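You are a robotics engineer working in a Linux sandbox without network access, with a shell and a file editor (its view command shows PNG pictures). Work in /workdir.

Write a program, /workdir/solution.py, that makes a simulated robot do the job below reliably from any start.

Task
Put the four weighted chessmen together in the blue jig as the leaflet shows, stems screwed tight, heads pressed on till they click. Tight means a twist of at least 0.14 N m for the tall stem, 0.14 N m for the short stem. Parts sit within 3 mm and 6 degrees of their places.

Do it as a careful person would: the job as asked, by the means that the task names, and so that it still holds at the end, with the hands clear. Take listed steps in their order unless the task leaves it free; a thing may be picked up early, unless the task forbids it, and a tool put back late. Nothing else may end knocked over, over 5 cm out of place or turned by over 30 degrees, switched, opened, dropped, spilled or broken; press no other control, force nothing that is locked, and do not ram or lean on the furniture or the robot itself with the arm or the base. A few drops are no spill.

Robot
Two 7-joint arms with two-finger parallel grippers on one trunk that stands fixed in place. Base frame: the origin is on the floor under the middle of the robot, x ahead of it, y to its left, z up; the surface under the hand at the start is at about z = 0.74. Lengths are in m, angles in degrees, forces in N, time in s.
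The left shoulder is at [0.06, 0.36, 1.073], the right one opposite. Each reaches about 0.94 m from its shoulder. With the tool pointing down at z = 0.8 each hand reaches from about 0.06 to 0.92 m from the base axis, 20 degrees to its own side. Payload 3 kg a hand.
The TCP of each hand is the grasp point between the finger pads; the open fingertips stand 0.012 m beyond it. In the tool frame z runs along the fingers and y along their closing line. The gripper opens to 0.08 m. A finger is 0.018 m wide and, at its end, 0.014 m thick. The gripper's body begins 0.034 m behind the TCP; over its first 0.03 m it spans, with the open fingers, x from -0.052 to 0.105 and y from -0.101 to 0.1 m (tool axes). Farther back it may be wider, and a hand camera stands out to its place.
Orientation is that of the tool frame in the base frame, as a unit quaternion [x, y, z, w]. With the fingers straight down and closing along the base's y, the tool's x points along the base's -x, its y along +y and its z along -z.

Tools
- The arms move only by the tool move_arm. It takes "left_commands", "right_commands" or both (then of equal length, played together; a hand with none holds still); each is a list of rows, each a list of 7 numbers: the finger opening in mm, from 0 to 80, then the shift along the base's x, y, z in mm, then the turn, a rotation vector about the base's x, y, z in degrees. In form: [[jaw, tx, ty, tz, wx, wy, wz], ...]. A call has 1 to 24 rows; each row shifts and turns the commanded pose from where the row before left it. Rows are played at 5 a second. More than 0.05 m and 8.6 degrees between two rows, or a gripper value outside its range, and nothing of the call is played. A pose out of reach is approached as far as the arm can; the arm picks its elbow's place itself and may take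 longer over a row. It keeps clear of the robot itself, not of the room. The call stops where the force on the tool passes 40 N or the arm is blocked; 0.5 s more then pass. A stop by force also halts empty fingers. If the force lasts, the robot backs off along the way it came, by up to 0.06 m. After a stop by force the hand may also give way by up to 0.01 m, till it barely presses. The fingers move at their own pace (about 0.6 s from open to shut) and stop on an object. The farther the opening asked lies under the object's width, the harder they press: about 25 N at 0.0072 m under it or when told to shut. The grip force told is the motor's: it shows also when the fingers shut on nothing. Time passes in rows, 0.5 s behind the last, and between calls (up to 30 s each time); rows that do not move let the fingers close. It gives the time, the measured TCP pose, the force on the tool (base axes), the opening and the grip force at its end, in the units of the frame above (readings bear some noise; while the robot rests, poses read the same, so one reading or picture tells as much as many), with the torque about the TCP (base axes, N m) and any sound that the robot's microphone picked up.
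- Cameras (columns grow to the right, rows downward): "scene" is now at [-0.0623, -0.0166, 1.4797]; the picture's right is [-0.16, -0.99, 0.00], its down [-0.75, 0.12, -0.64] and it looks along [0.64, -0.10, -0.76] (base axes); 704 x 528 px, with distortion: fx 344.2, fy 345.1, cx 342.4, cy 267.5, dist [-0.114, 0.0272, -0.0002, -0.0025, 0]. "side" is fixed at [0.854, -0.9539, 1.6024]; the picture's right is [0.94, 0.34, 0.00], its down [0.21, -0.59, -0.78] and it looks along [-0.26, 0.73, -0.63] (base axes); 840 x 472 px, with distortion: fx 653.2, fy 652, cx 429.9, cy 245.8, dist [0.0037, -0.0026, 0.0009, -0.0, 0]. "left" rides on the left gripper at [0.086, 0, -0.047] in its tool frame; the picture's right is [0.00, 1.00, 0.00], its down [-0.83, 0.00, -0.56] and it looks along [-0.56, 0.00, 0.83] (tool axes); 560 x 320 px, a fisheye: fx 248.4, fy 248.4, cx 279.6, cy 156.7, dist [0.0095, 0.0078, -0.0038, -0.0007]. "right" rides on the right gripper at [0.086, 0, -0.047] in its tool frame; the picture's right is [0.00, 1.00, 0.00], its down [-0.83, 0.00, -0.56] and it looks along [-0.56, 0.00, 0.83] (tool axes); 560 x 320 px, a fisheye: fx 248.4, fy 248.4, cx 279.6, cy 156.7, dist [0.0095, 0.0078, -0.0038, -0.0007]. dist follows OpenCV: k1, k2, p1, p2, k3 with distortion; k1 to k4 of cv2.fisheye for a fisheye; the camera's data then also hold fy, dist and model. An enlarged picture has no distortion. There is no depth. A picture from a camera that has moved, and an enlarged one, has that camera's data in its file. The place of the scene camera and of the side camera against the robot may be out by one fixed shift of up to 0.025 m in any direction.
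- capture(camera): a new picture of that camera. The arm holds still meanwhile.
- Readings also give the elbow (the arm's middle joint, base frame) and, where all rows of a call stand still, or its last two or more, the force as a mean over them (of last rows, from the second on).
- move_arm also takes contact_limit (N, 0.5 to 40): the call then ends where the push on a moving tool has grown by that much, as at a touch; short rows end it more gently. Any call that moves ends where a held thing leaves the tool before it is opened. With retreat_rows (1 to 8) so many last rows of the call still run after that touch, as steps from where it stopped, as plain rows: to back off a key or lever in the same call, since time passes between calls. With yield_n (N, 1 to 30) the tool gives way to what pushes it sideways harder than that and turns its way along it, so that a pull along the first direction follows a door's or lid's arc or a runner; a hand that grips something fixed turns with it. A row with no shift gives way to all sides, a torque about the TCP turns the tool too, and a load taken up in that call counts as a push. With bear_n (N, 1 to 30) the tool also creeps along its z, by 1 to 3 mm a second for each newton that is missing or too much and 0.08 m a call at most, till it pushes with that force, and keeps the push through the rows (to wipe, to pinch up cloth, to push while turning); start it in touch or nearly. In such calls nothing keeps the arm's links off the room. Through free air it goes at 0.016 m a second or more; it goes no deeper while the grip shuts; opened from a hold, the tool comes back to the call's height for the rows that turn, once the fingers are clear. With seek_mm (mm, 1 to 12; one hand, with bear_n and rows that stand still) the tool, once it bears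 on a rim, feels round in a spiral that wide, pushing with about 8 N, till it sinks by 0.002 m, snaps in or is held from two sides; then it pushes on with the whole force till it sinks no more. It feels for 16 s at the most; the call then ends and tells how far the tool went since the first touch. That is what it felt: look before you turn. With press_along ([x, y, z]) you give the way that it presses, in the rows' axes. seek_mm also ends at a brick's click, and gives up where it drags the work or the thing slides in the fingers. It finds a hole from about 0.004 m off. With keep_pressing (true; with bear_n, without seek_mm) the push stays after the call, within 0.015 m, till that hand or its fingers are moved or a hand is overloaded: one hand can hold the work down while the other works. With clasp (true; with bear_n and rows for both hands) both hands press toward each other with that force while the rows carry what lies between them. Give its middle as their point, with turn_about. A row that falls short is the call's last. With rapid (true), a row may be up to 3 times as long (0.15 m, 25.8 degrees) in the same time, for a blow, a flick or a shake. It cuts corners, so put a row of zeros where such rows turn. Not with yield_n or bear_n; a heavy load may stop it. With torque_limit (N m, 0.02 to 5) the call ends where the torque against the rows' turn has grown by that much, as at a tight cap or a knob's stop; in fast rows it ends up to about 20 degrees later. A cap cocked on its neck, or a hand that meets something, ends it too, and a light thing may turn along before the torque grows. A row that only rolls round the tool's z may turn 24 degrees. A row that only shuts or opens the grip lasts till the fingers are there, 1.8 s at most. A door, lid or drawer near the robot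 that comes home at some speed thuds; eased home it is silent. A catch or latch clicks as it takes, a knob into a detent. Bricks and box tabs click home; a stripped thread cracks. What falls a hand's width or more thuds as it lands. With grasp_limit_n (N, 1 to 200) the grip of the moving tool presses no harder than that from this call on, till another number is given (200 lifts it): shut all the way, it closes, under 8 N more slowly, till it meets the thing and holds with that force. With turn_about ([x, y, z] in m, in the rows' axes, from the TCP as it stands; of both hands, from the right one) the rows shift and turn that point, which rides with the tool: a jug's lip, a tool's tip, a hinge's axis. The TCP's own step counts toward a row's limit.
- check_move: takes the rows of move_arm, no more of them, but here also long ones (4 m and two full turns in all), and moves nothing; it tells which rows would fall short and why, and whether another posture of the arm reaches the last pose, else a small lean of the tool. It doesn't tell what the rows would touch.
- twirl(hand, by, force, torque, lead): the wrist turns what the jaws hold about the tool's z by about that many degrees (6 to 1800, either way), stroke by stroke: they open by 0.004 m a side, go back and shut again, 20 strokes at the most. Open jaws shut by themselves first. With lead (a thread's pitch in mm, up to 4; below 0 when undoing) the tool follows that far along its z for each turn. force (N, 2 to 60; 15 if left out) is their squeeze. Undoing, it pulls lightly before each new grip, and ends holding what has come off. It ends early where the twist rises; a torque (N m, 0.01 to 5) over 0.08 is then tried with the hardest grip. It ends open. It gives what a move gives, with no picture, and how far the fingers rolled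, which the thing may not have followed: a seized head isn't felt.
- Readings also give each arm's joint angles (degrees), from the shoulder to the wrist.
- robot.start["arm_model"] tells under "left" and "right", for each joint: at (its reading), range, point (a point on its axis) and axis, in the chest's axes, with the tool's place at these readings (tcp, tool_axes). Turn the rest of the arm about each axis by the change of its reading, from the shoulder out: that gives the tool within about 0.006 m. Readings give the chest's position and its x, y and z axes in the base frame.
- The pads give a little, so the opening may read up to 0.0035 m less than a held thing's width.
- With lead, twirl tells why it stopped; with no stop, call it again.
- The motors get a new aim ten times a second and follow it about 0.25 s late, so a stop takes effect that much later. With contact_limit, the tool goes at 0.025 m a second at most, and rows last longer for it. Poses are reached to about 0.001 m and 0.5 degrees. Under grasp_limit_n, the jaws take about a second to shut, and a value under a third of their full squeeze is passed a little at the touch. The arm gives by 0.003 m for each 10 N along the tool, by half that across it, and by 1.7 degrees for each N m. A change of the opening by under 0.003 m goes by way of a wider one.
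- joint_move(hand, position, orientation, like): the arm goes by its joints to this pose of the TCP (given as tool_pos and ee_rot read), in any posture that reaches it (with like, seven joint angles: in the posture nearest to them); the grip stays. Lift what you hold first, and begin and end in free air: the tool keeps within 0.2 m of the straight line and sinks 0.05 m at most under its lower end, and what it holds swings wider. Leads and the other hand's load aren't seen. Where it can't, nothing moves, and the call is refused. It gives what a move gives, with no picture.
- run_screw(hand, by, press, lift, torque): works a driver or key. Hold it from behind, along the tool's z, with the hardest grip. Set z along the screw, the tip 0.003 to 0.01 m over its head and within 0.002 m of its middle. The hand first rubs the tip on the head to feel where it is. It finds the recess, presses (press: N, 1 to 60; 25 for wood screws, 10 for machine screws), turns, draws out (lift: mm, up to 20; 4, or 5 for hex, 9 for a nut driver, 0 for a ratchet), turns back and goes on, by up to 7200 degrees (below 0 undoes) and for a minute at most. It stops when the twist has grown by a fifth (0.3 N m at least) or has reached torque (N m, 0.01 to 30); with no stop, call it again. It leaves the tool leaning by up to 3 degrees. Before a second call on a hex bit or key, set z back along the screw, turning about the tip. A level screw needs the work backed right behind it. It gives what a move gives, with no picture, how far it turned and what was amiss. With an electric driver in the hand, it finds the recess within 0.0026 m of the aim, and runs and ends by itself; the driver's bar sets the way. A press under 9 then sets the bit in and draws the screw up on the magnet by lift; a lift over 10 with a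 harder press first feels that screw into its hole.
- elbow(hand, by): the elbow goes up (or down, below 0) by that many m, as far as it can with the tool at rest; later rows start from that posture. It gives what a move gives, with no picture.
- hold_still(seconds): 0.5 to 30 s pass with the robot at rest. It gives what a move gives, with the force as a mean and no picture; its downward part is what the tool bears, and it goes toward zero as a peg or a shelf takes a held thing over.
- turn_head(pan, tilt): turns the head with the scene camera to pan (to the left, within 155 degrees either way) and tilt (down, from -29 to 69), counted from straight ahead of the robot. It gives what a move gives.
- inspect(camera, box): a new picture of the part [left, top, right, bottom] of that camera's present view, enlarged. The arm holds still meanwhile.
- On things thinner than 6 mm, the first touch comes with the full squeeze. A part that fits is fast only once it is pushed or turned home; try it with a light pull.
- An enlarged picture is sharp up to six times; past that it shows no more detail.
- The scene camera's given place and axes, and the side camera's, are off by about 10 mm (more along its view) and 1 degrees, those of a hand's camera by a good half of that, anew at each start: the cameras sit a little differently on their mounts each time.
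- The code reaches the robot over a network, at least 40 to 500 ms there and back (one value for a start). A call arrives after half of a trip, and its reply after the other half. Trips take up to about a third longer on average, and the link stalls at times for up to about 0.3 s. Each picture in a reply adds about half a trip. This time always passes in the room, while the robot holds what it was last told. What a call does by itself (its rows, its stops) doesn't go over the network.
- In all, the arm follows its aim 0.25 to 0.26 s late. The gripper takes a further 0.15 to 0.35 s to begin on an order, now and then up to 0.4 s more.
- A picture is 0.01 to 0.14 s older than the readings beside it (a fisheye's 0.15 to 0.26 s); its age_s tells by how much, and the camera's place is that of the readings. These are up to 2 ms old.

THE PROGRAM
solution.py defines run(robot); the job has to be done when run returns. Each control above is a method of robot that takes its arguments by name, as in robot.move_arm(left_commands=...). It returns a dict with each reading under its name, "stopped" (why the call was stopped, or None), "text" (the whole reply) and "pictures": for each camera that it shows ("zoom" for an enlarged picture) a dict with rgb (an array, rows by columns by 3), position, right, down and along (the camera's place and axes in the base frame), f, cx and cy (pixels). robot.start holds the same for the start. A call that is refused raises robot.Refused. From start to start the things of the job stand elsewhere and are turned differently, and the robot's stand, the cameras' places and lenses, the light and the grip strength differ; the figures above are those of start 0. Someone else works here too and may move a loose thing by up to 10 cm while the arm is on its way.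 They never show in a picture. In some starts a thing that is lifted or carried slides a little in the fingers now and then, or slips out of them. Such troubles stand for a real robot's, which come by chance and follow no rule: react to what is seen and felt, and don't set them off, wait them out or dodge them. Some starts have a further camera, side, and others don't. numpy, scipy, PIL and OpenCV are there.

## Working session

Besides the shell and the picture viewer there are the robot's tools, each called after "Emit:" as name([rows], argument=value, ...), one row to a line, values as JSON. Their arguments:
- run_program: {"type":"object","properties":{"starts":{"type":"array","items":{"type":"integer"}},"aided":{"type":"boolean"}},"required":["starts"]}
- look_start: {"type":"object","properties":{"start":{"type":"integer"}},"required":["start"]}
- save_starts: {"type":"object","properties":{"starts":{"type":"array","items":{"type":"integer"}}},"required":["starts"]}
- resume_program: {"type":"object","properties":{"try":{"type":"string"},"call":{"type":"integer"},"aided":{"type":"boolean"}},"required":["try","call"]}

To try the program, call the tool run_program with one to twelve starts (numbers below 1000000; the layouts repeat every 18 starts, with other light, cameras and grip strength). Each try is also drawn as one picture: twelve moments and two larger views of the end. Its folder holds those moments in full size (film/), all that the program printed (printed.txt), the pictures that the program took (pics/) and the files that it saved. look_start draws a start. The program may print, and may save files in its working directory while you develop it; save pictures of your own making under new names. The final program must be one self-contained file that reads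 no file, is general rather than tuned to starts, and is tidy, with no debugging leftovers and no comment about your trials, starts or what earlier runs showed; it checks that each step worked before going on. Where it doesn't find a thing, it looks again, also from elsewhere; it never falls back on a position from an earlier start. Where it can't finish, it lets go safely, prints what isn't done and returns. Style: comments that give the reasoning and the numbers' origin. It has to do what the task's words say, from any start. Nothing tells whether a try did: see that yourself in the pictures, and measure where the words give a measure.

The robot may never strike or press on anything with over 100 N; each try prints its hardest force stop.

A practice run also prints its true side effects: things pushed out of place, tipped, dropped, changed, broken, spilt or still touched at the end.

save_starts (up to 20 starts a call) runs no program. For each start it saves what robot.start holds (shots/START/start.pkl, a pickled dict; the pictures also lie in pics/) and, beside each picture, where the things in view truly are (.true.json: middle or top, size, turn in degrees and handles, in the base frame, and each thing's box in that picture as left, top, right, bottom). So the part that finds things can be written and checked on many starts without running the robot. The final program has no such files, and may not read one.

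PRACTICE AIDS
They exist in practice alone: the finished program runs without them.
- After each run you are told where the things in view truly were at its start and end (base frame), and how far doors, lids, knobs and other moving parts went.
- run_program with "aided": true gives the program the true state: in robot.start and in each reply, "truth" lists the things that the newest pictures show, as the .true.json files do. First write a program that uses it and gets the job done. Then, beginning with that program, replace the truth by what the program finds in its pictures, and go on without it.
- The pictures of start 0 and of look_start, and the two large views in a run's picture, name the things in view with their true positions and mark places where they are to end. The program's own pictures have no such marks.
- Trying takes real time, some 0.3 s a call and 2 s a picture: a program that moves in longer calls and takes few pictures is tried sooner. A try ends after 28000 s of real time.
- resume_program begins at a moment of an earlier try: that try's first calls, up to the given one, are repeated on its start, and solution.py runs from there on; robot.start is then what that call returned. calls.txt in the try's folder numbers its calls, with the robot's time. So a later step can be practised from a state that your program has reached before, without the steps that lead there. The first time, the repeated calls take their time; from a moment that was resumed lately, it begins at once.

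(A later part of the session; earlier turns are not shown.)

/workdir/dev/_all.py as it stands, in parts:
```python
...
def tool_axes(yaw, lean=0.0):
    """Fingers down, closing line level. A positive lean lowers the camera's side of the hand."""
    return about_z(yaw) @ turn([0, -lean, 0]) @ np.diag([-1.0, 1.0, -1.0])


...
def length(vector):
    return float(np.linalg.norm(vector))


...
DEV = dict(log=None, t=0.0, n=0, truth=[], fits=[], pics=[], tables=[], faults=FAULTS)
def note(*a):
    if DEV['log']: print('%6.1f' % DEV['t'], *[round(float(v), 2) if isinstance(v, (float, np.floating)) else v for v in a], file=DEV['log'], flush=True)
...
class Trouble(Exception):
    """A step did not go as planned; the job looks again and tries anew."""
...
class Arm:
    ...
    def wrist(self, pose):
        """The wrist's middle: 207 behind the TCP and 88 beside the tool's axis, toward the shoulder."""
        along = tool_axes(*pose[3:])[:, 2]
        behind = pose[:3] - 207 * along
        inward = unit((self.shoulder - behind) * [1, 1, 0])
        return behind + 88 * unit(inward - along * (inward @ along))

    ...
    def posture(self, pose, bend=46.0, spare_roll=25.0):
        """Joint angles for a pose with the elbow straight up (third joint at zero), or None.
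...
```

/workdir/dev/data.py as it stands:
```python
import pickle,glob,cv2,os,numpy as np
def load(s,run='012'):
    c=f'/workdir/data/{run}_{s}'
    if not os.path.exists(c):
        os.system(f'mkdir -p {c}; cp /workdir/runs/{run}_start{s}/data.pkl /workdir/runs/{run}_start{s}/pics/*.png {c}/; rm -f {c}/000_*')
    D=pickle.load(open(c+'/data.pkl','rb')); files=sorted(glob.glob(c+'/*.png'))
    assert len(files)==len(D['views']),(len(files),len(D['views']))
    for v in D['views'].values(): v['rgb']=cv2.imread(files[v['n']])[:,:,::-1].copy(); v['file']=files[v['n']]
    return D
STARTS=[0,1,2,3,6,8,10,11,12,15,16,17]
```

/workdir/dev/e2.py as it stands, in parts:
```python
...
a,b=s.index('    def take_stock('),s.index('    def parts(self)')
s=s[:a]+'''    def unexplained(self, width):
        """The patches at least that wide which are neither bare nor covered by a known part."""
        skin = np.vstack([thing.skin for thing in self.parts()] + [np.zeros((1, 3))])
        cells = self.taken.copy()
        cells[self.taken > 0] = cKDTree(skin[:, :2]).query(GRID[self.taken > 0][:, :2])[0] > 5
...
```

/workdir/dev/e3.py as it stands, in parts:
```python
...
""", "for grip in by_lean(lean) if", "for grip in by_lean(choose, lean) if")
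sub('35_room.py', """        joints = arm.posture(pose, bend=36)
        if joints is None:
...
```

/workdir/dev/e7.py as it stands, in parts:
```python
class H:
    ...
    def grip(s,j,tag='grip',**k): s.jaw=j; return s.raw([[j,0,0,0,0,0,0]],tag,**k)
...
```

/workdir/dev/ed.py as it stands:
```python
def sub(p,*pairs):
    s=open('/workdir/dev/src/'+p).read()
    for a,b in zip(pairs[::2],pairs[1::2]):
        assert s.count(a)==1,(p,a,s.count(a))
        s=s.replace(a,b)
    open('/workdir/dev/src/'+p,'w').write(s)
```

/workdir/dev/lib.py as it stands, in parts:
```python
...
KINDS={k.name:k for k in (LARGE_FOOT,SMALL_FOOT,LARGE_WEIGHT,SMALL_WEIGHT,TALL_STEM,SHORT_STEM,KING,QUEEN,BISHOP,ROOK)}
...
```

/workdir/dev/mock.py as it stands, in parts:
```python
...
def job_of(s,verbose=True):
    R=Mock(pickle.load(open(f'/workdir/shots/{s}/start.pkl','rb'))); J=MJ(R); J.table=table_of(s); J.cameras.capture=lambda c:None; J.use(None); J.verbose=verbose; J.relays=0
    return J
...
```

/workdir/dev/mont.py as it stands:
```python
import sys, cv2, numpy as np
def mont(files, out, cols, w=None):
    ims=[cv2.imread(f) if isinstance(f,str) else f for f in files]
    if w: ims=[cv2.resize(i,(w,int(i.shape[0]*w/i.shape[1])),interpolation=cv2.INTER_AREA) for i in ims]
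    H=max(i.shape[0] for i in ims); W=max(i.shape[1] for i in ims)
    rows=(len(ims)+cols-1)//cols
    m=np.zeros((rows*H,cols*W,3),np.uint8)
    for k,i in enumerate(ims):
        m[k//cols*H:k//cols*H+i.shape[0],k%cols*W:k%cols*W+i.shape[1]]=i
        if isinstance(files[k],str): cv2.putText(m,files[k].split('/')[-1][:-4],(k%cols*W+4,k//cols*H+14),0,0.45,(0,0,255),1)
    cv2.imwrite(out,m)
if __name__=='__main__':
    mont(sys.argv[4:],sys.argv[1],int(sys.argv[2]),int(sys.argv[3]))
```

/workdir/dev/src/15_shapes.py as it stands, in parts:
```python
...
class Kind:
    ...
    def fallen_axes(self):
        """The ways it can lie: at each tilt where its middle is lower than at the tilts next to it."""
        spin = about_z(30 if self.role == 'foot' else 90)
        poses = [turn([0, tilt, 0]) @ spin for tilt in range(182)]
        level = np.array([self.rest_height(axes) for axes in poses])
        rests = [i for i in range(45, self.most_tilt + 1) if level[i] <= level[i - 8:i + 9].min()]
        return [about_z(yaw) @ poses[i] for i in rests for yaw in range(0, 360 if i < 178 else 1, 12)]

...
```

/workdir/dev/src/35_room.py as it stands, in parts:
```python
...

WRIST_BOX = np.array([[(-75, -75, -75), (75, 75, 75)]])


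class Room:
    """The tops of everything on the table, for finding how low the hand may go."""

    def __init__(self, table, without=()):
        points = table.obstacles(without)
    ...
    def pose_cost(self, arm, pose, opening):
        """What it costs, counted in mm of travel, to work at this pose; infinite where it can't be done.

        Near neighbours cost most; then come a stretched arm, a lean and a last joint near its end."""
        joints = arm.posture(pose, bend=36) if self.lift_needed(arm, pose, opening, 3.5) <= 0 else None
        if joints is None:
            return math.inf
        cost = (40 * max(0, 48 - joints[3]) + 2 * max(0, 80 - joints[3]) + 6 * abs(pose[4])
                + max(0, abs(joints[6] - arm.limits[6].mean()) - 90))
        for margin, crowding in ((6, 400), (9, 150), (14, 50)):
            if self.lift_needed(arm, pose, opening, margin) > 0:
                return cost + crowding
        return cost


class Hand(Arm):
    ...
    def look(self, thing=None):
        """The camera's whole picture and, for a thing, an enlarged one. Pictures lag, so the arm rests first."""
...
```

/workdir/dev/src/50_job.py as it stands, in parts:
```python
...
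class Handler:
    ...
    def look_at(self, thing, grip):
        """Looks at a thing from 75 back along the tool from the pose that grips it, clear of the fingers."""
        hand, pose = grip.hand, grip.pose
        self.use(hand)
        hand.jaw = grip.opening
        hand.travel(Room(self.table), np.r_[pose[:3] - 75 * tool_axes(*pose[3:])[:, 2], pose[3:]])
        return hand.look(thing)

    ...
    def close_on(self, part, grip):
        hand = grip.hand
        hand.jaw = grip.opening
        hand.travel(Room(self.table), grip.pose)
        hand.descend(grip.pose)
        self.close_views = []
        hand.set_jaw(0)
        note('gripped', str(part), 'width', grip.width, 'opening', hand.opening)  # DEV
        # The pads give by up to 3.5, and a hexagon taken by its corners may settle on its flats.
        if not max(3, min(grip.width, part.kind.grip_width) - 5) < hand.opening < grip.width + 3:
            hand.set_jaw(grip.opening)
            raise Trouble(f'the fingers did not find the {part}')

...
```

```bash
cd /workdir/dev/src; sed -n 260,520p 50_job.py; cat 60_dev.py
```

```text
            hand.touch_down(max(1.0, hand.part().skin[:, 2].min() - self.table.level))

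    def free_hands(self):
        """Leaves both hands empty, open and above everything."""
        for hand in self.hands:
            if not hand.parked:
                hand.rest()
                self.last_at_work = hand.at
                # A head that has clicked on would take the whole chessman along.
                if hand.holds() and not hand.heard_snap:
                    self.put_away(hand)
                hand.let_go(max(hand.jaw or hand.opening + 14, 38))
                hand.go_to_height(max(hand.at[2], 930), 20)


# ---------------------------------------------------------------------------------------------------------
# Putting the chessmen together

# By role: how high above its home a part's underside may first meet what is below it (the pocket's rim, the
# stud's top, the peg's top), and how high it rests before it is fastened (the thread's and the snap's start).
FIRST_MEETS = {'foot': 5, 'weight': 20, 'stem': 12, 'head': 8}
RESTS_AT = {'foot': 0, 'weight': 0, 'stem': 6, 'head': 5.8}
HEIGHT_TOLERANCE = 2.3  # what touch or one picture can tell, and less than the 3 that the task allows

# In N m. One reading of the wrist's torque is true to about 0.025, a mean of three to 0.015.
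ASKED_TWIST = 0.14
TWIRL_TWIST, PROVEN_TWIST, PROOF_TWIST = ASKED_TWIST + 0.03, ASKED_TWIST + 0.05, ASKED_TWIST + 0.09
PITCH = 2.0  # of the stud's thread, counted in a picture
COLLAR_WIDTH = 22.0


class Job(Handler):
    def __init__(self, robot):
        super().__init__(robot)
        self.brought_home = False  # whether the present step's part has been over its place
        self.flaws = []

    def insert(self, hand, home):
        """Lowers the held part into its place, feeling round for it where it lands on an edge."""
        role = home.kind.role

        def spare_height():
            return hand.part().at[2] - home.at[2] - RESTS_AT[role]

        for spiral in (3, 5):
            pose = self.carry(hand, home, True)
            if abs(pose[4]) > 4:
                raise Trouble(f'the {home} has swung in the fingers')
            self.brought_home = True
            hand.descend(pose + [0, 0, FIRST_MEETS[role] + 4, 0, 0], hand.held.at)
            dev_fault(self, 'above', hand, home)  # DEV
            hand.touch_down(spare_height() + 3)
            note('touched at', spare_height(), (hand.part().at - home.at)[:2])  # DEV
            if spare_height() > HEIGHT_TOLERANCE:
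                hand.play([np.zeros(6)] * 2, bear_n=6, seek_mm=spiral)
                hand.check_grip()
                note('sought to', spare_height(), (hand.part().at - home.at)[:2])  # DEV
            if spare_height() > HEIGHT_TOLERANCE and not hand.heard_snap:
                self.look_in_hand(hand)
            if spare_height() < HEIGHT_TOLERANCE or hand.heard_snap:
                return
        raise Trouble(f'the {home} does not go into its place')

    def screw_tight(self, hand, home):
        """Starts the thread under a light push, runs the stem down, and proves the twist by the wrist's reading."""
        if hand.held:
            hand.play([np.r_[0, 0, 0, 0, 0, -12]] * int(np.clip((hand.clockwise_range() - 15) / 12, 1, 10)), bear_n=4)
        twist = 0.0
        # The 6 of thread take three turns.
        for _ in range(5):
            self.take_collar(hand, home)
            hand.read(self.robot.twirl(hand=hand.side, by=720, lead=PITCH, torque=TWIRL_TWIST))
            if 'twist' in hand.text:
                self.take_collar(hand, home)
                twist = max(twist, self.wring(hand))
                if twist > PROVEN_TWIST:
                    return
        # A weak grip slips before the proof has its margin.
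        if twist < ASKED_TWIST + 0.01:
            raise Trouble(f'the {home} does not come tight')

    def take_collar(self, hand, home):
        """Shuts the fingers on the stem's collar, which is wider than the shaft and so slips later.

        The collar stays in the pads' middle: their upper edge would catch under it and lift the chessman."""
        collar = np.r_[home.at + UP * (home.kind.height - 5), hand.middle_yaw(home.at) + 40, 0]
        hand.let_go(COLLAR_WIDTH + 16)
        hand.go_to_height(collar[2], 10, contact_limit=8)
        hand.follow(np.linspace(hand.pose, collar, 3)[1:])
        hand.settle(collar)
        hand.set_jaw(0)
        if not COLLAR_WIDTH - 5 < hand.opening < COLLAR_WIDTH + 3:
            raise Trouble(f'the fingers did not find the collar of the {home}')

    def wring(self, hand):
        """Turns on by single degrees and returns the highest twist, as a mean of three readings.

        A degree adds about 0.12 N m, once the foot has turned through its play of up to 6. What the fingers
        can pass on before they slip varies round the collar by 0.1 N m either way, so they go on for a while."""
        unloaded, twists = np.mean([hand.twist() for _ in range(4)]), []
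        for _ in range(40):
            stopped = hand.play([np.r_[0, 0, 0, 0, 0, -1]] + [np.zeros(6)] * 3)
            twists.append(hand.torque[2] - unloaded)
            if stopped or twists[-1] > PROOF_TWIST:
                break
        twists += [hand.twist() - unloaded for _ in range(3)]
        note('twist', np.convolve(twists, np.ones(3) / 3, 'valid').max(), np.round(100 * np.array(twists)).astype(int))  # DEV
        return np.convolve(twists, np.ones(3) / 3, 'valid').max()

    def press_on(self, hand, home):
        """Presses the head on until it clicks, harder and feeling round if it doesn't at first."""
        for push in (dict(bear_n=15), dict(bear_n=25, seek_mm=3)):
            hand.play([np.zeros(6)] * 10, **push)
            note('pressed to', hand.part().at[2] - home.at[2], hand.heard_snap)  # DEV
            if hand.heard_snap:
                return
        self.look_in_hand(hand)
        if hand.part().at[2] - home.at[2] > RESTS_AT['head'] - HEIGHT_TOLERANCE:
            raise Trouble(f'the {home} does not click')

    def sightings(self, home):
        """The part as it is seen on its place, with the picture, from one side after the other."""
        hand = next((hand for hand in self.hands if not hand.parked and length(hand.at[:2] - home.at[:2]) < 20),
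                    self.nearer_hand(home.at))
        role, middle = home.kind.role, hand.middle_yaw(home.at)
        yaw = np.clip(hand.pose[3], middle - 120, middle + 120)
        for spin in (0, 90, 180):
            _, view = self.look_at(home, Grip(hand, home, middle + wrap(yaw + spin - middle, 270), 0))
            slack = [0.5, 0.5, 2, 0.3, 0.3, 5 if role == 'foot' else 0.1]
            found = max((fit(home.moved(home.at + UP * height), [view], slack, greys=True)
                         for height in range(0, FIRST_MEETS[role] + 1, 5)), key=lambda thing: thing.score)
            dev_fit('at home', home, found, view)  # DEV
            # What lies below a missing part shares a third of its outline at most.
            if found.score > 0.45 and tone_fits(found, [view]):
                yield hand, found, view

    def take_up_again(self, home):
        """After a trouble, the hand to go on with if the part was left resting on its place, else None."""
        hand, found, _ = next(self.sightings(home) if self.brought_home else iter(()), (None, None, None))
        self.brought_home = False
        if found and found.at[2] - home.at[2] < RESTS_AT[home.kind.role] + HEIGHT_TOLERANCE:
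            for grip in grips(Room(self.table), hand, found, 0)[:1]:
                self.table.loose = [part for part in self.table.loose if not part.overlaps(found)]
                self.brought_home, hand.grip = True, grip
                if home.kind.role == 'head':
                    self.table.loose.append(found)
                    self.grasp(found, grip)
                return hand
        self.survey([found] if found else [])
        return None

    def install(self, name, stage):
        """Puts a part in its place, fastens it, and checks in a picture that it is down."""
        home = self.table.home(name, stage)
        hand = self.take_up_again(home) if self.in_doubt else None
        if hand is None:
            hand = self.fetch(home)
            self.insert(hand, home)
            dev_fault(self, 'inserted', hand, home)  # DEV
        if home.kind.role == 'stem':
            self.screw_tight(hand, home)
        elif home.kind.role == 'head':
            self.press_on(hand, home)
        hand.leave(hand.grip.opening)
        if not any(abs(found.at[2] - home.at[2]) < HEIGHT_TOLERANCE for _, found, _ in self.sightings(home)):
            raise Trouble(f'the {home} is not seen down on its place')
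        self.table.seated[name].append(home)
        self.brought_home = False

    def straighten(self, name):
        """Turns a head, which stays free to turn on its peg, till its marks face as in the leaflet."""
        home = self.table.home(name, 3)
        for _ in range(4):
            turned = ((hand, read_turn(found, view)) for hand, found, view in self.sightings(home))
            hand, head = next((seen for seen in turned if seen[1]), (None, None))
            if head is None:
                raise Trouble(f'the turn of the {home} cannot be seen')
            error = wrap(home.yaw - head.yaw, home.kind.period or 360)
            note('turn error', error, DEV['marks'])  # DEV
            if abs(error) < 3:
                return
            grip = Grip(hand, head, hand.middle_yaw(home.at) - error / 2, 0)
            self.close_on(head, grip)
            hand.follow(np.linspace(hand.pose, hand.pose + [0, 0, 0, error, 0], 3)[1:])
            hand.leave(grip.opening)
        raise Trouble(f'the {home} does not stay turned as in the leaflet')

    def persist(self, step, *arguments):
        """Tries a step up to eight times."""
        for tries_left in range(7, -1, -1):
            try:
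                if tries_left < 7:
                    self.free_hands()
                return step(*arguments)
            except (Trouble, self.robot.Refused) as trouble:
                note('TROUBLE', arguments, trouble)  # DEV
                self.in_doubt = True
                if not tries_left:
                    raise
                print(f'Trying again: {trouble}.')

    def last_look(self):
        """With both hands clear, checks from the head that all four still stand."""
        overview = self.look_from_head()[1]
        for name, (*_, head) in self.table.seated.items():
            view = self.cameras.enlarge(overview, head.centre + block(*[(-45, 45)] * 3))
            found = fit(head, [view], [2, 2, 2, 1, 1, 0.1], greys=True)
            dev_fit('final', head, found, view)  # DEV
            if found.score < 0.3:
                self.flaws.append(f'the {name} is no longer seen standing in its pocket')

    def work(self):
        """The leaflet's steps in their order: feet, weights, stems, heads."""
        self.persist(self.survey)
        for stage, name in itertools.product(range(4), CHESSMEN):
            self.persist(self.install, name, stage)
            if stage == 3:
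                try:
                    self.persist(self.straighten, name)
                except Trouble as trouble:
                    self.flaws.append(str(trouble))
                    self.free_hands()
        self.persist(self.last_look)

    def stand_clear(self):
        with contextlib.suppress(Trouble, self.robot.Refused):
            self.free_hands()
            self.use(None)

    def report(self):
        if not self.table:
            return 'Not done: nothing is put together.'
        undone = [f'the {tone} {kind.name} is not in its place' for kind, tone in self.table.unseated()] + self.flaws
        return f'Not done: {"; ".join(undone)}.' if undone else 'All four chessmen stand finished in the jig.'


def run(robot):
    dev_start(robot)  # DEV
    job = Job(robot)
    try:
        job.work()
    except (Trouble, robot.Refused) as trouble:
        print(f'Giving up: {trouble}.')
    except Exception:  # DEV
        dev_crash()  # DEV
    finally:
        job.stand_clear()
        print(job.report())
    dev_end()  # DEV
# DEV-BEGIN
import os, re
DROPS = {3: ('foot', 'weight'), 7: ('foot', 'weight'), 9: ('foot', 'weight'), 13: ('foot', 'weight'), 6: ('stem', 'head'), 11: ('stem', 'head'), 14: ('stem', 'head')}
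def dev_drops():
    start = int(re.findall(r'\d+', os.path.basename(os.getcwd()))[-1]) if re.findall(r'start\d+', os.getcwd()) else 0
    return start, DROPS.get(start)
_insert, _work, _unseated = Job.insert, Job.work, Table.unseated
def dev_insert(self, hand, home):
    start, stages = dev_drops()
    key = (str(home), round(home.at[1]))
    if stages and home.kind.role in stages and key not in DEV.setdefault('dropped', set()):
        DEV['dropped'].add(key); rng = np.random.default_rng([start, len(DEV['dropped'])]); room = Room(self.table)
        for _ in range(30):
            local = self.table.jig.local(home.at) + [rng.uniform(-60, 60), rng.uniform(-50, 60), 0]
            pose = best_placing(room, hand.grip, home, True)[1]
            pose[:3] += self.table.jig.place(local) - home.at - UP * 30; pose[4] = rng.uniform(-10, 10)
            with contextlib.suppress(NoWay):
                hand.travel(room, pose); break
        note('DROP', str(home), self.table.jig.local(hand.part().at))
        hand.set_jaw(hand.opening + 10); hand.rest(); hand.set_jaw(0)
        raise Trouble('injected drop')
    return _insert(self, hand, home)
def dev_unseated(self):
    wanted = _unseated(self)
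    for lost in DEV.get('lost', []): wanted.remove(lost)
    return wanted
def dev_work(self):
    start, stages = dev_drops()
    if not stages: return _work(self)
    self.persist(self.survey); given_up = set(); roles = ['foot', 'weight', 'stem', 'head']
    for stage, name in itertools.product(range(1 + max(map(roles.index, stages))), CHESSMEN):
        if name in given_up: continue
        home, began = self.table.home(name, stage), DEV['t']
        for tries in range(5):
            try:
                if tries or self.in_doubt: self.free_hands()
                self.install(name, stage); note('RESULT ok', str(home), tries, round(DEV['t'] - began)); break
            except (Trouble, self.robot.Refused) as trouble:
                note('TROUBLE', name, stage, trouble); self.in_doubt = True
        else:
            note('RESULT lost', str(home)); print('lost', home); given_up.add(name); self.brought_home = False
            self.free_hands(); self.use(None); self.cameras.capture('scene')
            DEV.setdefault('lost', []).append((home.kind, home.tone))
            for t in DEV['truth']:
                c = np.array(t['centre']) * 1000
                if t['name'].replace('steel ', '') == home.kind.name and not any(length(p.place(UP * p.kind.height / 2) - c) < 6 for p in self.table.parts() if (p.kind, p.tone) != (home.kind, home.tone) or p not in self.table.loose):
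                    r = max(home.kind.radius, home.kind.height / 2)
                    self.table.furniture = np.vstack([self.table.furniture, block(np.arange(-r, r, 3) + c[0], np.arange(-r, r, 3) + c[1], [t['foot_top_z'][1] * 1000])])
Job.insert, Job.work, Table.unseated = dev_insert, dev_work, dev_unseated
# DEV-END
```

```bash
cd /workdir/dev; cat t36.py mock.py build.py lib.py keep.sh lg.sh
```

```text
from mock import *
rng=np.random.default_rng(int(sys.argv[1]))
names={k:(n,i) for n,(_,_,ks) in CHESSMEN.items() for i,k in enumerate(ks)}
for kname in sys.argv[2:]:
  k=KINDS[kname.replace('_',' ')]
  for ax in k.fallen_axes()[::30]:
    J=job_of(int(rng.choice([0,1,3,11])),False); name,stage=names[k]; W=J.table
    for st in range(stage):
        for n in CHESSMEN:
            h=W.home(n,st); W.seated[n].append(h); W.loose.remove(next(p for p in W.loose if p.kind is h.kind and p.tone==h.tone))
    home=W.home(name,stage)
    for p in [p for p in W.loose if p.kind is k and p.tone==home.tone]: W.loose.remove(p)
    room=Room(W)
    while True:
        c=W.jig.place([rng.uniform(-230,230),rng.uniform(-120,140),0])
        if room.tree.query(c[:2])[0]>max(k.radius,k.height/2)+3: break
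    a=about_z(rng.uniform(0,360))@ax; p=Thing(k,home.tone,c,a); p.at=c-a[:,2]*k.height/2*[1,1,0]-UP*(k.corners@a[2]).min(); W.loose.append(p)
    log=[]; sd=J.set_down
    def set_down(hand,target):
        g=hand.grip; pl=Handler.carry; 
        def carry(s,h,t,ah):
            r=pl(s,h,t,ah); log.append(f'{g.held.kind.name if g.held.kind is not k else ""}{h.side[0]}{g.pose[4]:.0f}>{r[4]:.0f}{"H" if g.hold else ""} tilt {g.held.from_frame(r[:3],tool_axes(*r[3:])).tilt:.0f}'); return r
        J.carry=lambda *a: carry(J,*a)
        def survey():
            W.loose.append(W.grounded(last.moved(target.centre-last.axes[:,2]*last.kind.middle+UP*(last.kind.rest_height(last.axes)-last.kind.rest_height(target.axes)))))
        last=hand.part(); J.survey=survey
        sd(hand,target); del J.carry
    J.set_down=set_down; t=time.process_time()
    try: J.fetch(home); r='ok'
    except Trouble as e: r=str(e)
    print(k.name,round(p.tilt),'safe',round(k.safe_tilt),W.jig.local(c)[:2].round(),log,r,'cpu',round(time.process_time()-t),flush=True)
from lib import *
import _all,pickle,time
TB=pickle.load(open('/workdir/data/tables.pkl','rb'))
def table_of(s):
    d=TB[s]; W=Table(Thing(JIG,'blue',*d['jig'])); W.rack=Thing(RACK,'steel',*d['rack']); W.built_over=d['built']; W.furniture=d['furn']
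    W.loose=[Thing(KINDS[k],t,a,x) for k,t,a,x in d['loose']]; return W
class Mock:
    def __init__(s,start):
        s.start=start; s.state={k:v for k,v in start.items() if k.startswith(('left_','right_'))}; s.t=0; s.arms={h:Arm(s,h) for h in ('left','right')}; s.bad=0
    def put(s,h,at,axes):
        s.state[h+'_tool_pos']=at/1000; s.state[h+'_ee_rot']=Rotation.from_matrix(axes).as_quat()
        q=s.arms[h].posture(np.r_[at,yaw_of(axes),lean_of(axes[2])],bend=28,spare_roll=0)
        if q is None: s.bad+=1; print('   unreachable',h,at,yaw_of(axes),lean_of(axes[2]))
        else: s.state[h+'_joint angles']=q
    def reply(s): return dict(s.state,stopped=None,text='',time_s=s.t)
    def move_arm(s,left_commands=None,right_commands=None,**k):
        h='left' if left_commands else 'right'; at=np.array(s.state[h+'_tool_pos'])*1000; axes=Rotation.from_quat(s.state[h+'_ee_rot']).as_matrix()
        for r in left_commands or right_commands:
            assert length(r[1:4])<=50 and (length(r[4:])<=8.6 or length(r[4:6])<1e-6),r
            at=at+r[1:4]; axes=turn(r[4:])@axes; s.t+=0.2
        s.t+=0.8; s.state[h+'_opening']=(r[0] or s.width)/1000; s.put(h,at,axes); return s.reply()
    def joint_move(s,hand,position,orientation,like): s.put(hand,np.array(position)*1000,Rotation.from_quat(orientation).as_matrix()); s.t+=3; return s.reply()
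    def hold_still(s,seconds): s.t+=seconds; return s.reply()
class MJ(Job):
    def check_unmoved(s,*a): pass
    def look_in_hand(s,h): return False
    def locate(s,part,grip):
        hand=grip.hand; s.look_at(part,grip)
        if hand.at[2]-grip.pose[2]>105 and s.verbose: print('    high look',part,(hand.at[2]-grip.pose[2]).round())
        return s.table.grounded(part)
    def grasp(s,part,grip):
        s.robot.width=grip.width-1; super().grasp(part,grip)
    def set_down(s,hand,target):
        super().set_down(hand,target); p=s.table.loose[-1]; grip=hand.grip; s.relays+=1
        if s.verbose: print('  relay',p,hand.side,grip.pose,'cost',round(grip.cost),'->',hand.pose,p.at,round(p.tilt))
Hand.look=lambda s,t=None:(None,None)
def job_of(s,verbose=True):
    R=Mock(pickle.load(open(f'/workdir/shots/{s}/start.pkl','rb'))); J=MJ(R); J.table=table_of(s); J.cameras.capture=lambda c:None; J.use(None); J.verbose=verbose; J.relays=0
    return J
def one(J,name,stage):
    home=J.table.home(name,stage)
    h=J.fetch(home); g=h.grip; pose=J.carry(h,home,True); h.descend(pose); h.let_go(g.opening)
    h.go_to_height(h.at[2]+30); m=h.middle_yaw(home.at)
    for spin in (0,90,180): J.look_at(home,Grip(h,home,m+wrap(np.clip(pose[3]-m,-120,120)+spin,270),0))
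    J.table.seated[name].append(home)
    return h.side[0]+str(round(g.cost))
def go(s):
    J=job_of(s); t=time.process_time(); print('start',s); costs=[]
    for stage in range(4):
        for name in CHESSMEN:
            try: costs.append(one(J,name,stage))
            except Trouble as e: print('  TROUBLE',name,stage,e); J.table.seated[name].append(J.table.home(name,stage)); [setattr(h,'held',None) for h in J.hands]
    print('  ',' '.join(costs),'sim',round(J.robot.t),'cpu',round(time.process_time()-t),flush=True)
if __name__=='__main__':
    for s in (map(int,sys.argv[1:]) if sys.argv[1:] else STARTS): go(s)
import glob,sys,re
files=sorted(glob.glob('/workdir/dev/src/*.py'))
if 'final' in sys.argv: files=[f for f in files if not f.endswith('_dev.py')]
src=''.join(open(f).read() for f in files)
if 'final' in sys.argv:
    src=''.join(l for l in src.splitlines(True) if not l.rstrip().endswith('# DEV'))
    assert 'DEV' not in src and 'dev_' not in src and 'note(' not in src
open('/workdir/solution.py','w').write(src)
compile(src,'solution.py','exec'); print(len(src.splitlines()),'lines')
import glob,sys
src=''.join(open(f).read() for f in sorted(glob.glob('/workdir/dev/src/*.py')))
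open('/workdir/dev/_all.py','w').write(src)
sys.path.insert(0,'/workdir/dev')
from _all import *
from data import load,STARTS
from mont import mont
def draw(view,things,scale=1,crop=None,color=(0,255,0)):
    im=cv2.resize(view.lens['rgb'][:,:,::-1],None,fx=scale,fy=scale,interpolation=cv2.INTER_CUBIC).copy()
    for t in things:
        if not view.shows(t.centre): continue
        for u in (view.project(outline_of(t,view)[0])+0.5)*scale-0.5: cv2.circle(im,(int(round(u[0])),int(round(u[1]))),0 if scale<3 else 1,color,-1)
    if crop is not None:
        c=(view.project(crop[0])*scale).astype(int); h=int(crop[1]*view.sharpness(crop[0])*scale)
        im=cv2.getRectSubPix(im,(2*h,2*h),(float(c[0]),float(c[1])))
    return im
def views_of(D,mounts):
    V={}
    for k,v in D['views'].items():
        cam=k.split('_')[0] if k.startswith(('left','right')) else 'scene'
        V[k]=View(v,cam,mounts[cam])
    return V
KINDS={k.name:k for k in (LARGE_FOOT,SMALL_FOOT,LARGE_WEIGHT,SMALL_WEIGHT,TALL_STEM,SHORT_STEM,KING,QUEEN,BISHOP,ROOK)}
def true_things(T,V=None):
    out=[]
    for t in T:
        k=KINDS[t['name'].replace('steel ','')]
        th=Thing(k,'steel',[t['centre'][0]*1000,t['centre'][1]*1000,t['foot_top_z'][0]*1000],about_z(t['yaw'])); th.true_tilt=t['tilt']
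        if k.role!='weight' and V is not None:
            b=np.nanmedian([v.sample('black',th.centre[None])[0] for v in V.values()]); th.tone='white' if b>95 else 'black'
        out.append(th)
    return out
#!/bin/bash
# copies a batch's logs and pictures out of runs/
for d in /workdir/runs/$1_start*; do s=${d##*start}; mkdir -p /workdir/data/$1/$s; cp -r $d/log.txt $d/data.pkl $d/pics $d/printed.txt /workdir/data/$1/$s/ 2>/dev/null; done
#!/bin/bash
# lg.sh run start from to width
awk -v a=${3:-0} -v b=${4:-99999} '$1>=a && $1<=b' /workdir/data/$1/$2/log.txt | grep -v '^ *[0-9.]*   \. ' | sed 's/array(\(\[[^]]*\]\))/\1/g; s/  */ /g; s/^ //; s/ rack [^ ]* missing/ missing/; s/\] \[\[.*/]/; s/\] \[\]$/]/' | awk '$2=="stock"{k=$0; sub(/^[^ ]* /,"",k); if(k==p)next; p=k} $2=="examined" && ($0 !~ /score 0\.[4-9]/){next} {print}' | cut -c1-${5:-200}
```

```bash
cd /workdir/dev; cat > t37.py <<'E'
from mock import *
J=job_of(0,False); h=J.hands[1]; print(h.limits)
for p in ([401,-206,844,24,16],[421,-200,772,24,16],[401,-206,900,24,16],[401,-206,844,24,0],[340,-300,844,24,0],[340,-300,770,24,0],[340,-300,930,24,0]):
    p=np.array(p,float); print(p,h.posture(p,bend=33,spare_roll=10), length(h.wrist(p)-h.shoulder))
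E
OMP_NUM_THREADS=1 python3 t37.py; cat ed.py
```

```text
[[-164.  164.]
 [ -99.   99.]
 [-164.  164.]
 [   6.  174.]
 [-164.  164.]
 [ -33.  179.]
 [-209.  119.]]
[ 401. -206.  844.   24.   16.] None 238.62764641520528
[ 421. -200.  772.   24.   16.] [ 23.8  22.    0.  161.6  -0.2 -19.6  -0. ] 282.8327409722057
[ 401. -206.  900.   24.   16.] None 232.37991101574897
[ 401. -206.  844.   24.    0.] [ 24.3   0.4   0.  160.9   0.   18.7   0.3] 286.8654613548758
[ 340. -300.  844.   24.    0.] None 199.42777556193872
[ 340. -300.  770.   24.    0.] None 220.23496013481375
[ 340. -300.  930.   24.    0.] None 208.28691189218537
def sub(p,*pairs):
    s=open('/workdir/dev/src/'+p).read()
    for a,b in zip(pairs[::2],pairs[1::2]):
        assert s.count(a)==1,(p,a,s.count(a))
        s=s.replace(a,b)
    open('/workdir/dev/src/'+p,'w').write(s)
```

```bash
cd /workdir/dev; python3 - <<'E'
from ed import sub
sub('35_room.py',
'''WRIST_BOX = np.array([[(-75, -75, -75), (75, 75, 75)]])
''','''WRIST_BOX = np.array([[(-75, -75, -75), (75, 75, 75)]])


def drawn_back(pose):
    """75 back along the tool, the camera sees what the fingers would grip at that pose, clear of the fingers."""
    return np.r_[pose[:3] - 75 * tool_axes(*pose[3:])[:, 2], pose[3:]]
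''',
'''        if joints is None:
            return math.inf
''','''        # Near the shoulder the arm folds further as it draws back for a look.
        if joints is None or joints[3] > 140 and arm.posture(drawn_back(pose), spare_roll=10) is None:
            return math.inf
''')
sub('50_job.py',
'''        """Looks at a thing from 75 back along the tool from the pose that grips it, clear of the fingers."""
        hand, pose = grip.hand, grip.pose
''','''        hand = grip.hand
''',
'''np.r_[pose[:3] - 75 * tool_axes(*pose[3:])[:, 2], pose[3:]])
        return hand.look(thing)''','''drawn_back(grip.pose))
        return hand.look(thing)''')
E
export OMP_NUM_THREADS=1
(timeout 560 python3 t36.py 1 large_foot small_weight large_weight short_stem > /tmp/a.txt 2>&1 &) ; sleep 3; timeout 555 python3 t36.py 2 tall_stem queen_head king_head > /tmp/b.txt 2>&1; cat /tmp/a.txt /tmp/b.txt
```

```text
large foot 90 safe 39 [-217.   76.] ['r0>-51 tilt 39'] ok cpu 13
large foot 134 safe 39 [-78.  85.] ['tall steml0>0 tilt 0', 'l0>-44 tilt 90', 'r-40>31 tilt 19'] ok cpu 56
large foot 180 safe 39 [ -7. 135.] ['r-40>35 tilt 105', 'r26>-45 tilt 19'] ok cpu 102
small weight 90 safe 37 [-103.  -78.] ['r-22>-22 tilt 90', 'r26>-27 tilt 37'] ok cpu 84
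large weight 90 safe 39 [-177.   42.] ['r22>22H tilt 90', 'r22>-49 tilt 19'] ok cpu 118
short stem 96 safe 20 [ 65. 102.] ['r-22>-22 tilt 96', 'l-46>40 tilt 10'] ok cpu 48
tall stem 97 safe 18 [ 61. 132.] ['r8>-71 tilt 18'] ok cpu 19
queen head 82 safe 15 [-50. -71.] ['r0>0H tilt 82', 'r-46>36 tilt 0'] ok cpu 122
```

```bash
cd /workdir/dev; export OMP_NUM_THREADS=1; python3 - <<'E'
from lib import *
for k in KINDS.values():
    print(k.name, sorted({round(math.degrees(math.acos(np.clip(a[2,2],-1,1)))) for a in k.fallen_axes()}), len(k.fallen_axes()))
E
time timeout 400 python3 t36.py 3 king_head king_head
```

```text
large foot [90, 134, 180] 61
small foot [90, 129, 180] 61
large weight [90] 30
small weight [90] 30
tall stem [97] 30
short stem [96, 180] 31
king head [84, 180] 31
queen head [82, 180] 31
bishop head [91, 180] 31
rook head [90, 180] 31
   unreachable right [502.1 -73.1 772.7] 29.578332983172395 16.000000000000007
king head 84 safe 15 [-121.   88.] ['r16>-60 tilt 8'] ok cpu 43
real	6m40.017s
user	6m25.549s
sys	0m0.233s
```

```bash
cd /workdir/dev; export OMP_NUM_THREADS=1; sed -e 's/fallen_axes()\[::30\]/fallen_axes()[-1:]/' -e "s/log.append(\(.*\)); return r/log.append(\1); print(log[-1],round(time.process_time()-t0),flush=True); return r/" -e 's/^rng=/t0=time.process_time(); rng=/' t36.py > t38.py; (timeout 280 python3 -X faulthandler t38.py 1 short_stem > /tmp/a.txt 2>&1 &); timeout -s ABRT 280 python3 -X faulthandler t38.py 2 queen_head 2>&1 | cut -c1-150 | head -30; cat /tmp/a.txt
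```

```text
r0>0H tilt 180 87
r0>0H tilt 180 192
Fatal Python error: Aborted

Current thread 0x00007f5ecece4780 (most recent call first):
  File "/workdir/dev/_all.py", line 1114 in lift_for
  File "/workdir/dev/_all.py", line 1119 in lift_needed
  File "/workdir/dev/_all.py", line 1358 in best_placing
  File "/workdir/dev/_all.py", line 1453 in to_table
  File "/workdir/dev/_all.py", line 1405 in make_room
  File "/workdir/dev/_all.py", line 1388 in next_move
  File "/workdir/dev/_all.py", line 1692 in fetch
  File "/workdir/dev/t38.py", line 29 in <module>

Extension modules: numpy._core._multiarray_umath, numpy.linalg._umath_linalg, scipy._lib._ccallback_c, numpy.random._common, numpy.random.bit_generato
l32>-52 tilt 96 43
l26>-60 tilt 10 81
short stem 180 safe 20 [-35.  95.] ['l32>-52 tilt 96', 'l26>-60 tilt 10'] ok cpu 84
```

```bash
cd /workdir/dev; python3 - <<'E'
from ed import sub
sub('50_job.py',
'''        """Tries a step up to eight times."""''','''        """Tries a step up to eight times. A picture with nothing to fit shows as an error in the arithmetic."""''',
'''            except (Trouble, self.robot.Refused) as trouble:
                note('TROUBLE', arguments, trouble)  # DEV
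                self.in_doubt = True
                if not tries_left:
                    raise
''','''            except (Trouble, self.robot.Refused, ValueError, cv2.error) as trouble:
                note('TROUBLE', arguments, trouble if isinstance(trouble, Trouble) else traceback.format_exc())  # DEV
                self.in_doubt = True
                if not tries_left:
                    raise Trouble(trouble) from trouble
''')
sub('60_dev.py',"""DROPS = {3: ('foot', 'weight'), 7: ('foot', 'weight'), 9: ('foot', 'weight'), 13: ('foot', 'weight'), 6: ('stem', 'head'), 11: ('stem', 'head'), 14: ('stem', 'head')}""",
"""DROPS = {3: ('weight',), 7: ('foot',), 9: ('foot',), 13: ('weight',), 2: ('weight',)}""",
"except (Trouble, self.robot.Refused) as trouble:\n                note('TROUBLE', name, stage, trouble)","except (Trouble, self.robot.Refused, ValueError, cv2.error) as trouble:\n                note('TROUBLE', name, stage, trouble if isinstance(trouble, Trouble) else traceback.format_exc())")
E
export OMP_NUM_THREADS=1; (timeout 500 python3 mock.py 15 16 8 > /tmp/a.txt 2>&1 &); timeout 500 python3 mock.py 10 12 17 0 2>&1 | cut -c1-200; sleep 20; cat /tmp/a.txt | cut -c1-200
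```

```text
start 10
  relay white king head left [600.6 -56.1 774.1 219.    0. ] cost 0 -> [ 432.  -48.  804. -135.   -0.] [432.  -48.  741.1] 0
   l15 l0 l0 l0 l151 l0 l457 r30 r0 r0 r0 r0 l0 l0 l0 l0 sim 519 cpu 89
start 12
  relay steel small weight left [866.5 288.8 756.8  -0.    8. ] cost 108 -> [767.  264.  795.8  -0.    8. ] [768.  264.  741.7] 0
  relay black tall stem right [ 927.8 -230.3  794.2   15.    40. ] cost 294 -> [ 766.8 -336.3  832.2   15.    39.9] [ 768.  -336.   741.7] 0
  relay black rook head left [858.5 107.  768.5 200.8 -22. ] cost 266 -> [ 526.9   -0.3  798.4 -165.   -22. ] [528.    0.  741.7] 0
    high look white king head 112.0
  relay white king head right [767.1 -42.  766.7 153.9   0. ] cost 96 -> [528.   72.  804.6 150.   -0. ] [528.   72.  741.7] 0
   l9 l0 l0 l0 l0 l0 l0 l0 r11 r26 r0 l24 l0 l0 r0 l0 sim 591 cpu 110
start 17
  relay white bishop head right [794.3 -28.3 761.7  15.    8. ] cost 101 -> [431.7  -0.1 799.6  15.    8. ] [432.    0.  741.7] 0
   l400 l0 l0 l0 l193 l0 l0 l61 r0 r0 r0 r0 r0 r0 l0 l0 sim 514 cpu 88
start 0
  relay white king head left [646.3  95.8 766.2 215.   16. ] cost 147 -> [ 695.6  191.6  804.1 -135.    16. ] [696.  192.  741.1] 0
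   r0 l8 l0 l0 r0 r58 l0 l0 r0 r0 r0 r0 r50 r0 r33 l0 sim 522 cpu 88
start 15
  relay black small foot left [659.9 264.7 760.2 275.3   0. ] cost 0 -> [480.  168.  798.1 -90.   -0. ] [480. 168. 741.] 0
  relay black rook head left [749.3 112.8 760.  288.2   0. ] cost 7 -> [552.  144.  797.9 -75.   -0. ] [552. 144. 741.] 0
  relay black queen head left [797.1  -5.3 757.   -5.2  16. ] cost 147 -> [ 693.4  129.7  795.8 -200.    14.1] [720.  120.  750.9] 82
  relay black queen head left [694.8 129.2 757.8 340.   26. ] cost 156 -> [720.6 123.5 806.1  80.  -56. ] [720. 120. 741.] 0
   r0 r0 l0 l0 r0 l0 l0 l0 r0 r0 r0 r0 r0 r0 l0 l0 sim 619 cpu 129
start 16
  relay black rook head right [ 778.3 -129.7  759.8    3.9    8. ] cost 52 -> [ 695.6 -408.   797.7   -0.     8. ] [ 696.  -408.   740.8] 0
  relay black queen head right [ 663.2 -216.2  754.8  177.1    0. ] cost 79 -> [ 407.4 -180.7  793.9  207.3   -0.4] [ 432.  -168.   750.6] 82
  relay black queen head left [ 408.6 -180.1  757.7 -152.7  -46. ] cost 276 -> [ 434.3 -165.   811.8 -127.1   36. ] [ 432.  -168.   740.8] 0
   r0 r0 l0 l0 r0 r64 r0 r0 r0 r0 r0 r0 r0 r14 l0 l0 sim 545 cpu 135
start 8
  relay black queen head right [813.6 -78.  767.2   3.1   8. ] cost 99 -> [432.3 -71.9 805.1  15.    8.1] [432.  -72.  741.1] 0
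   r0 l22 l0 l0 r0 r15 l0 r0 r14 r0 r0 r0 r0 r50 r0 r0 sim 519 cpu 96
```

```bash
cd /workdir; python3 dev/build.py; cp -r dev/src dev/src_v4
```

```text
2015 lines
```

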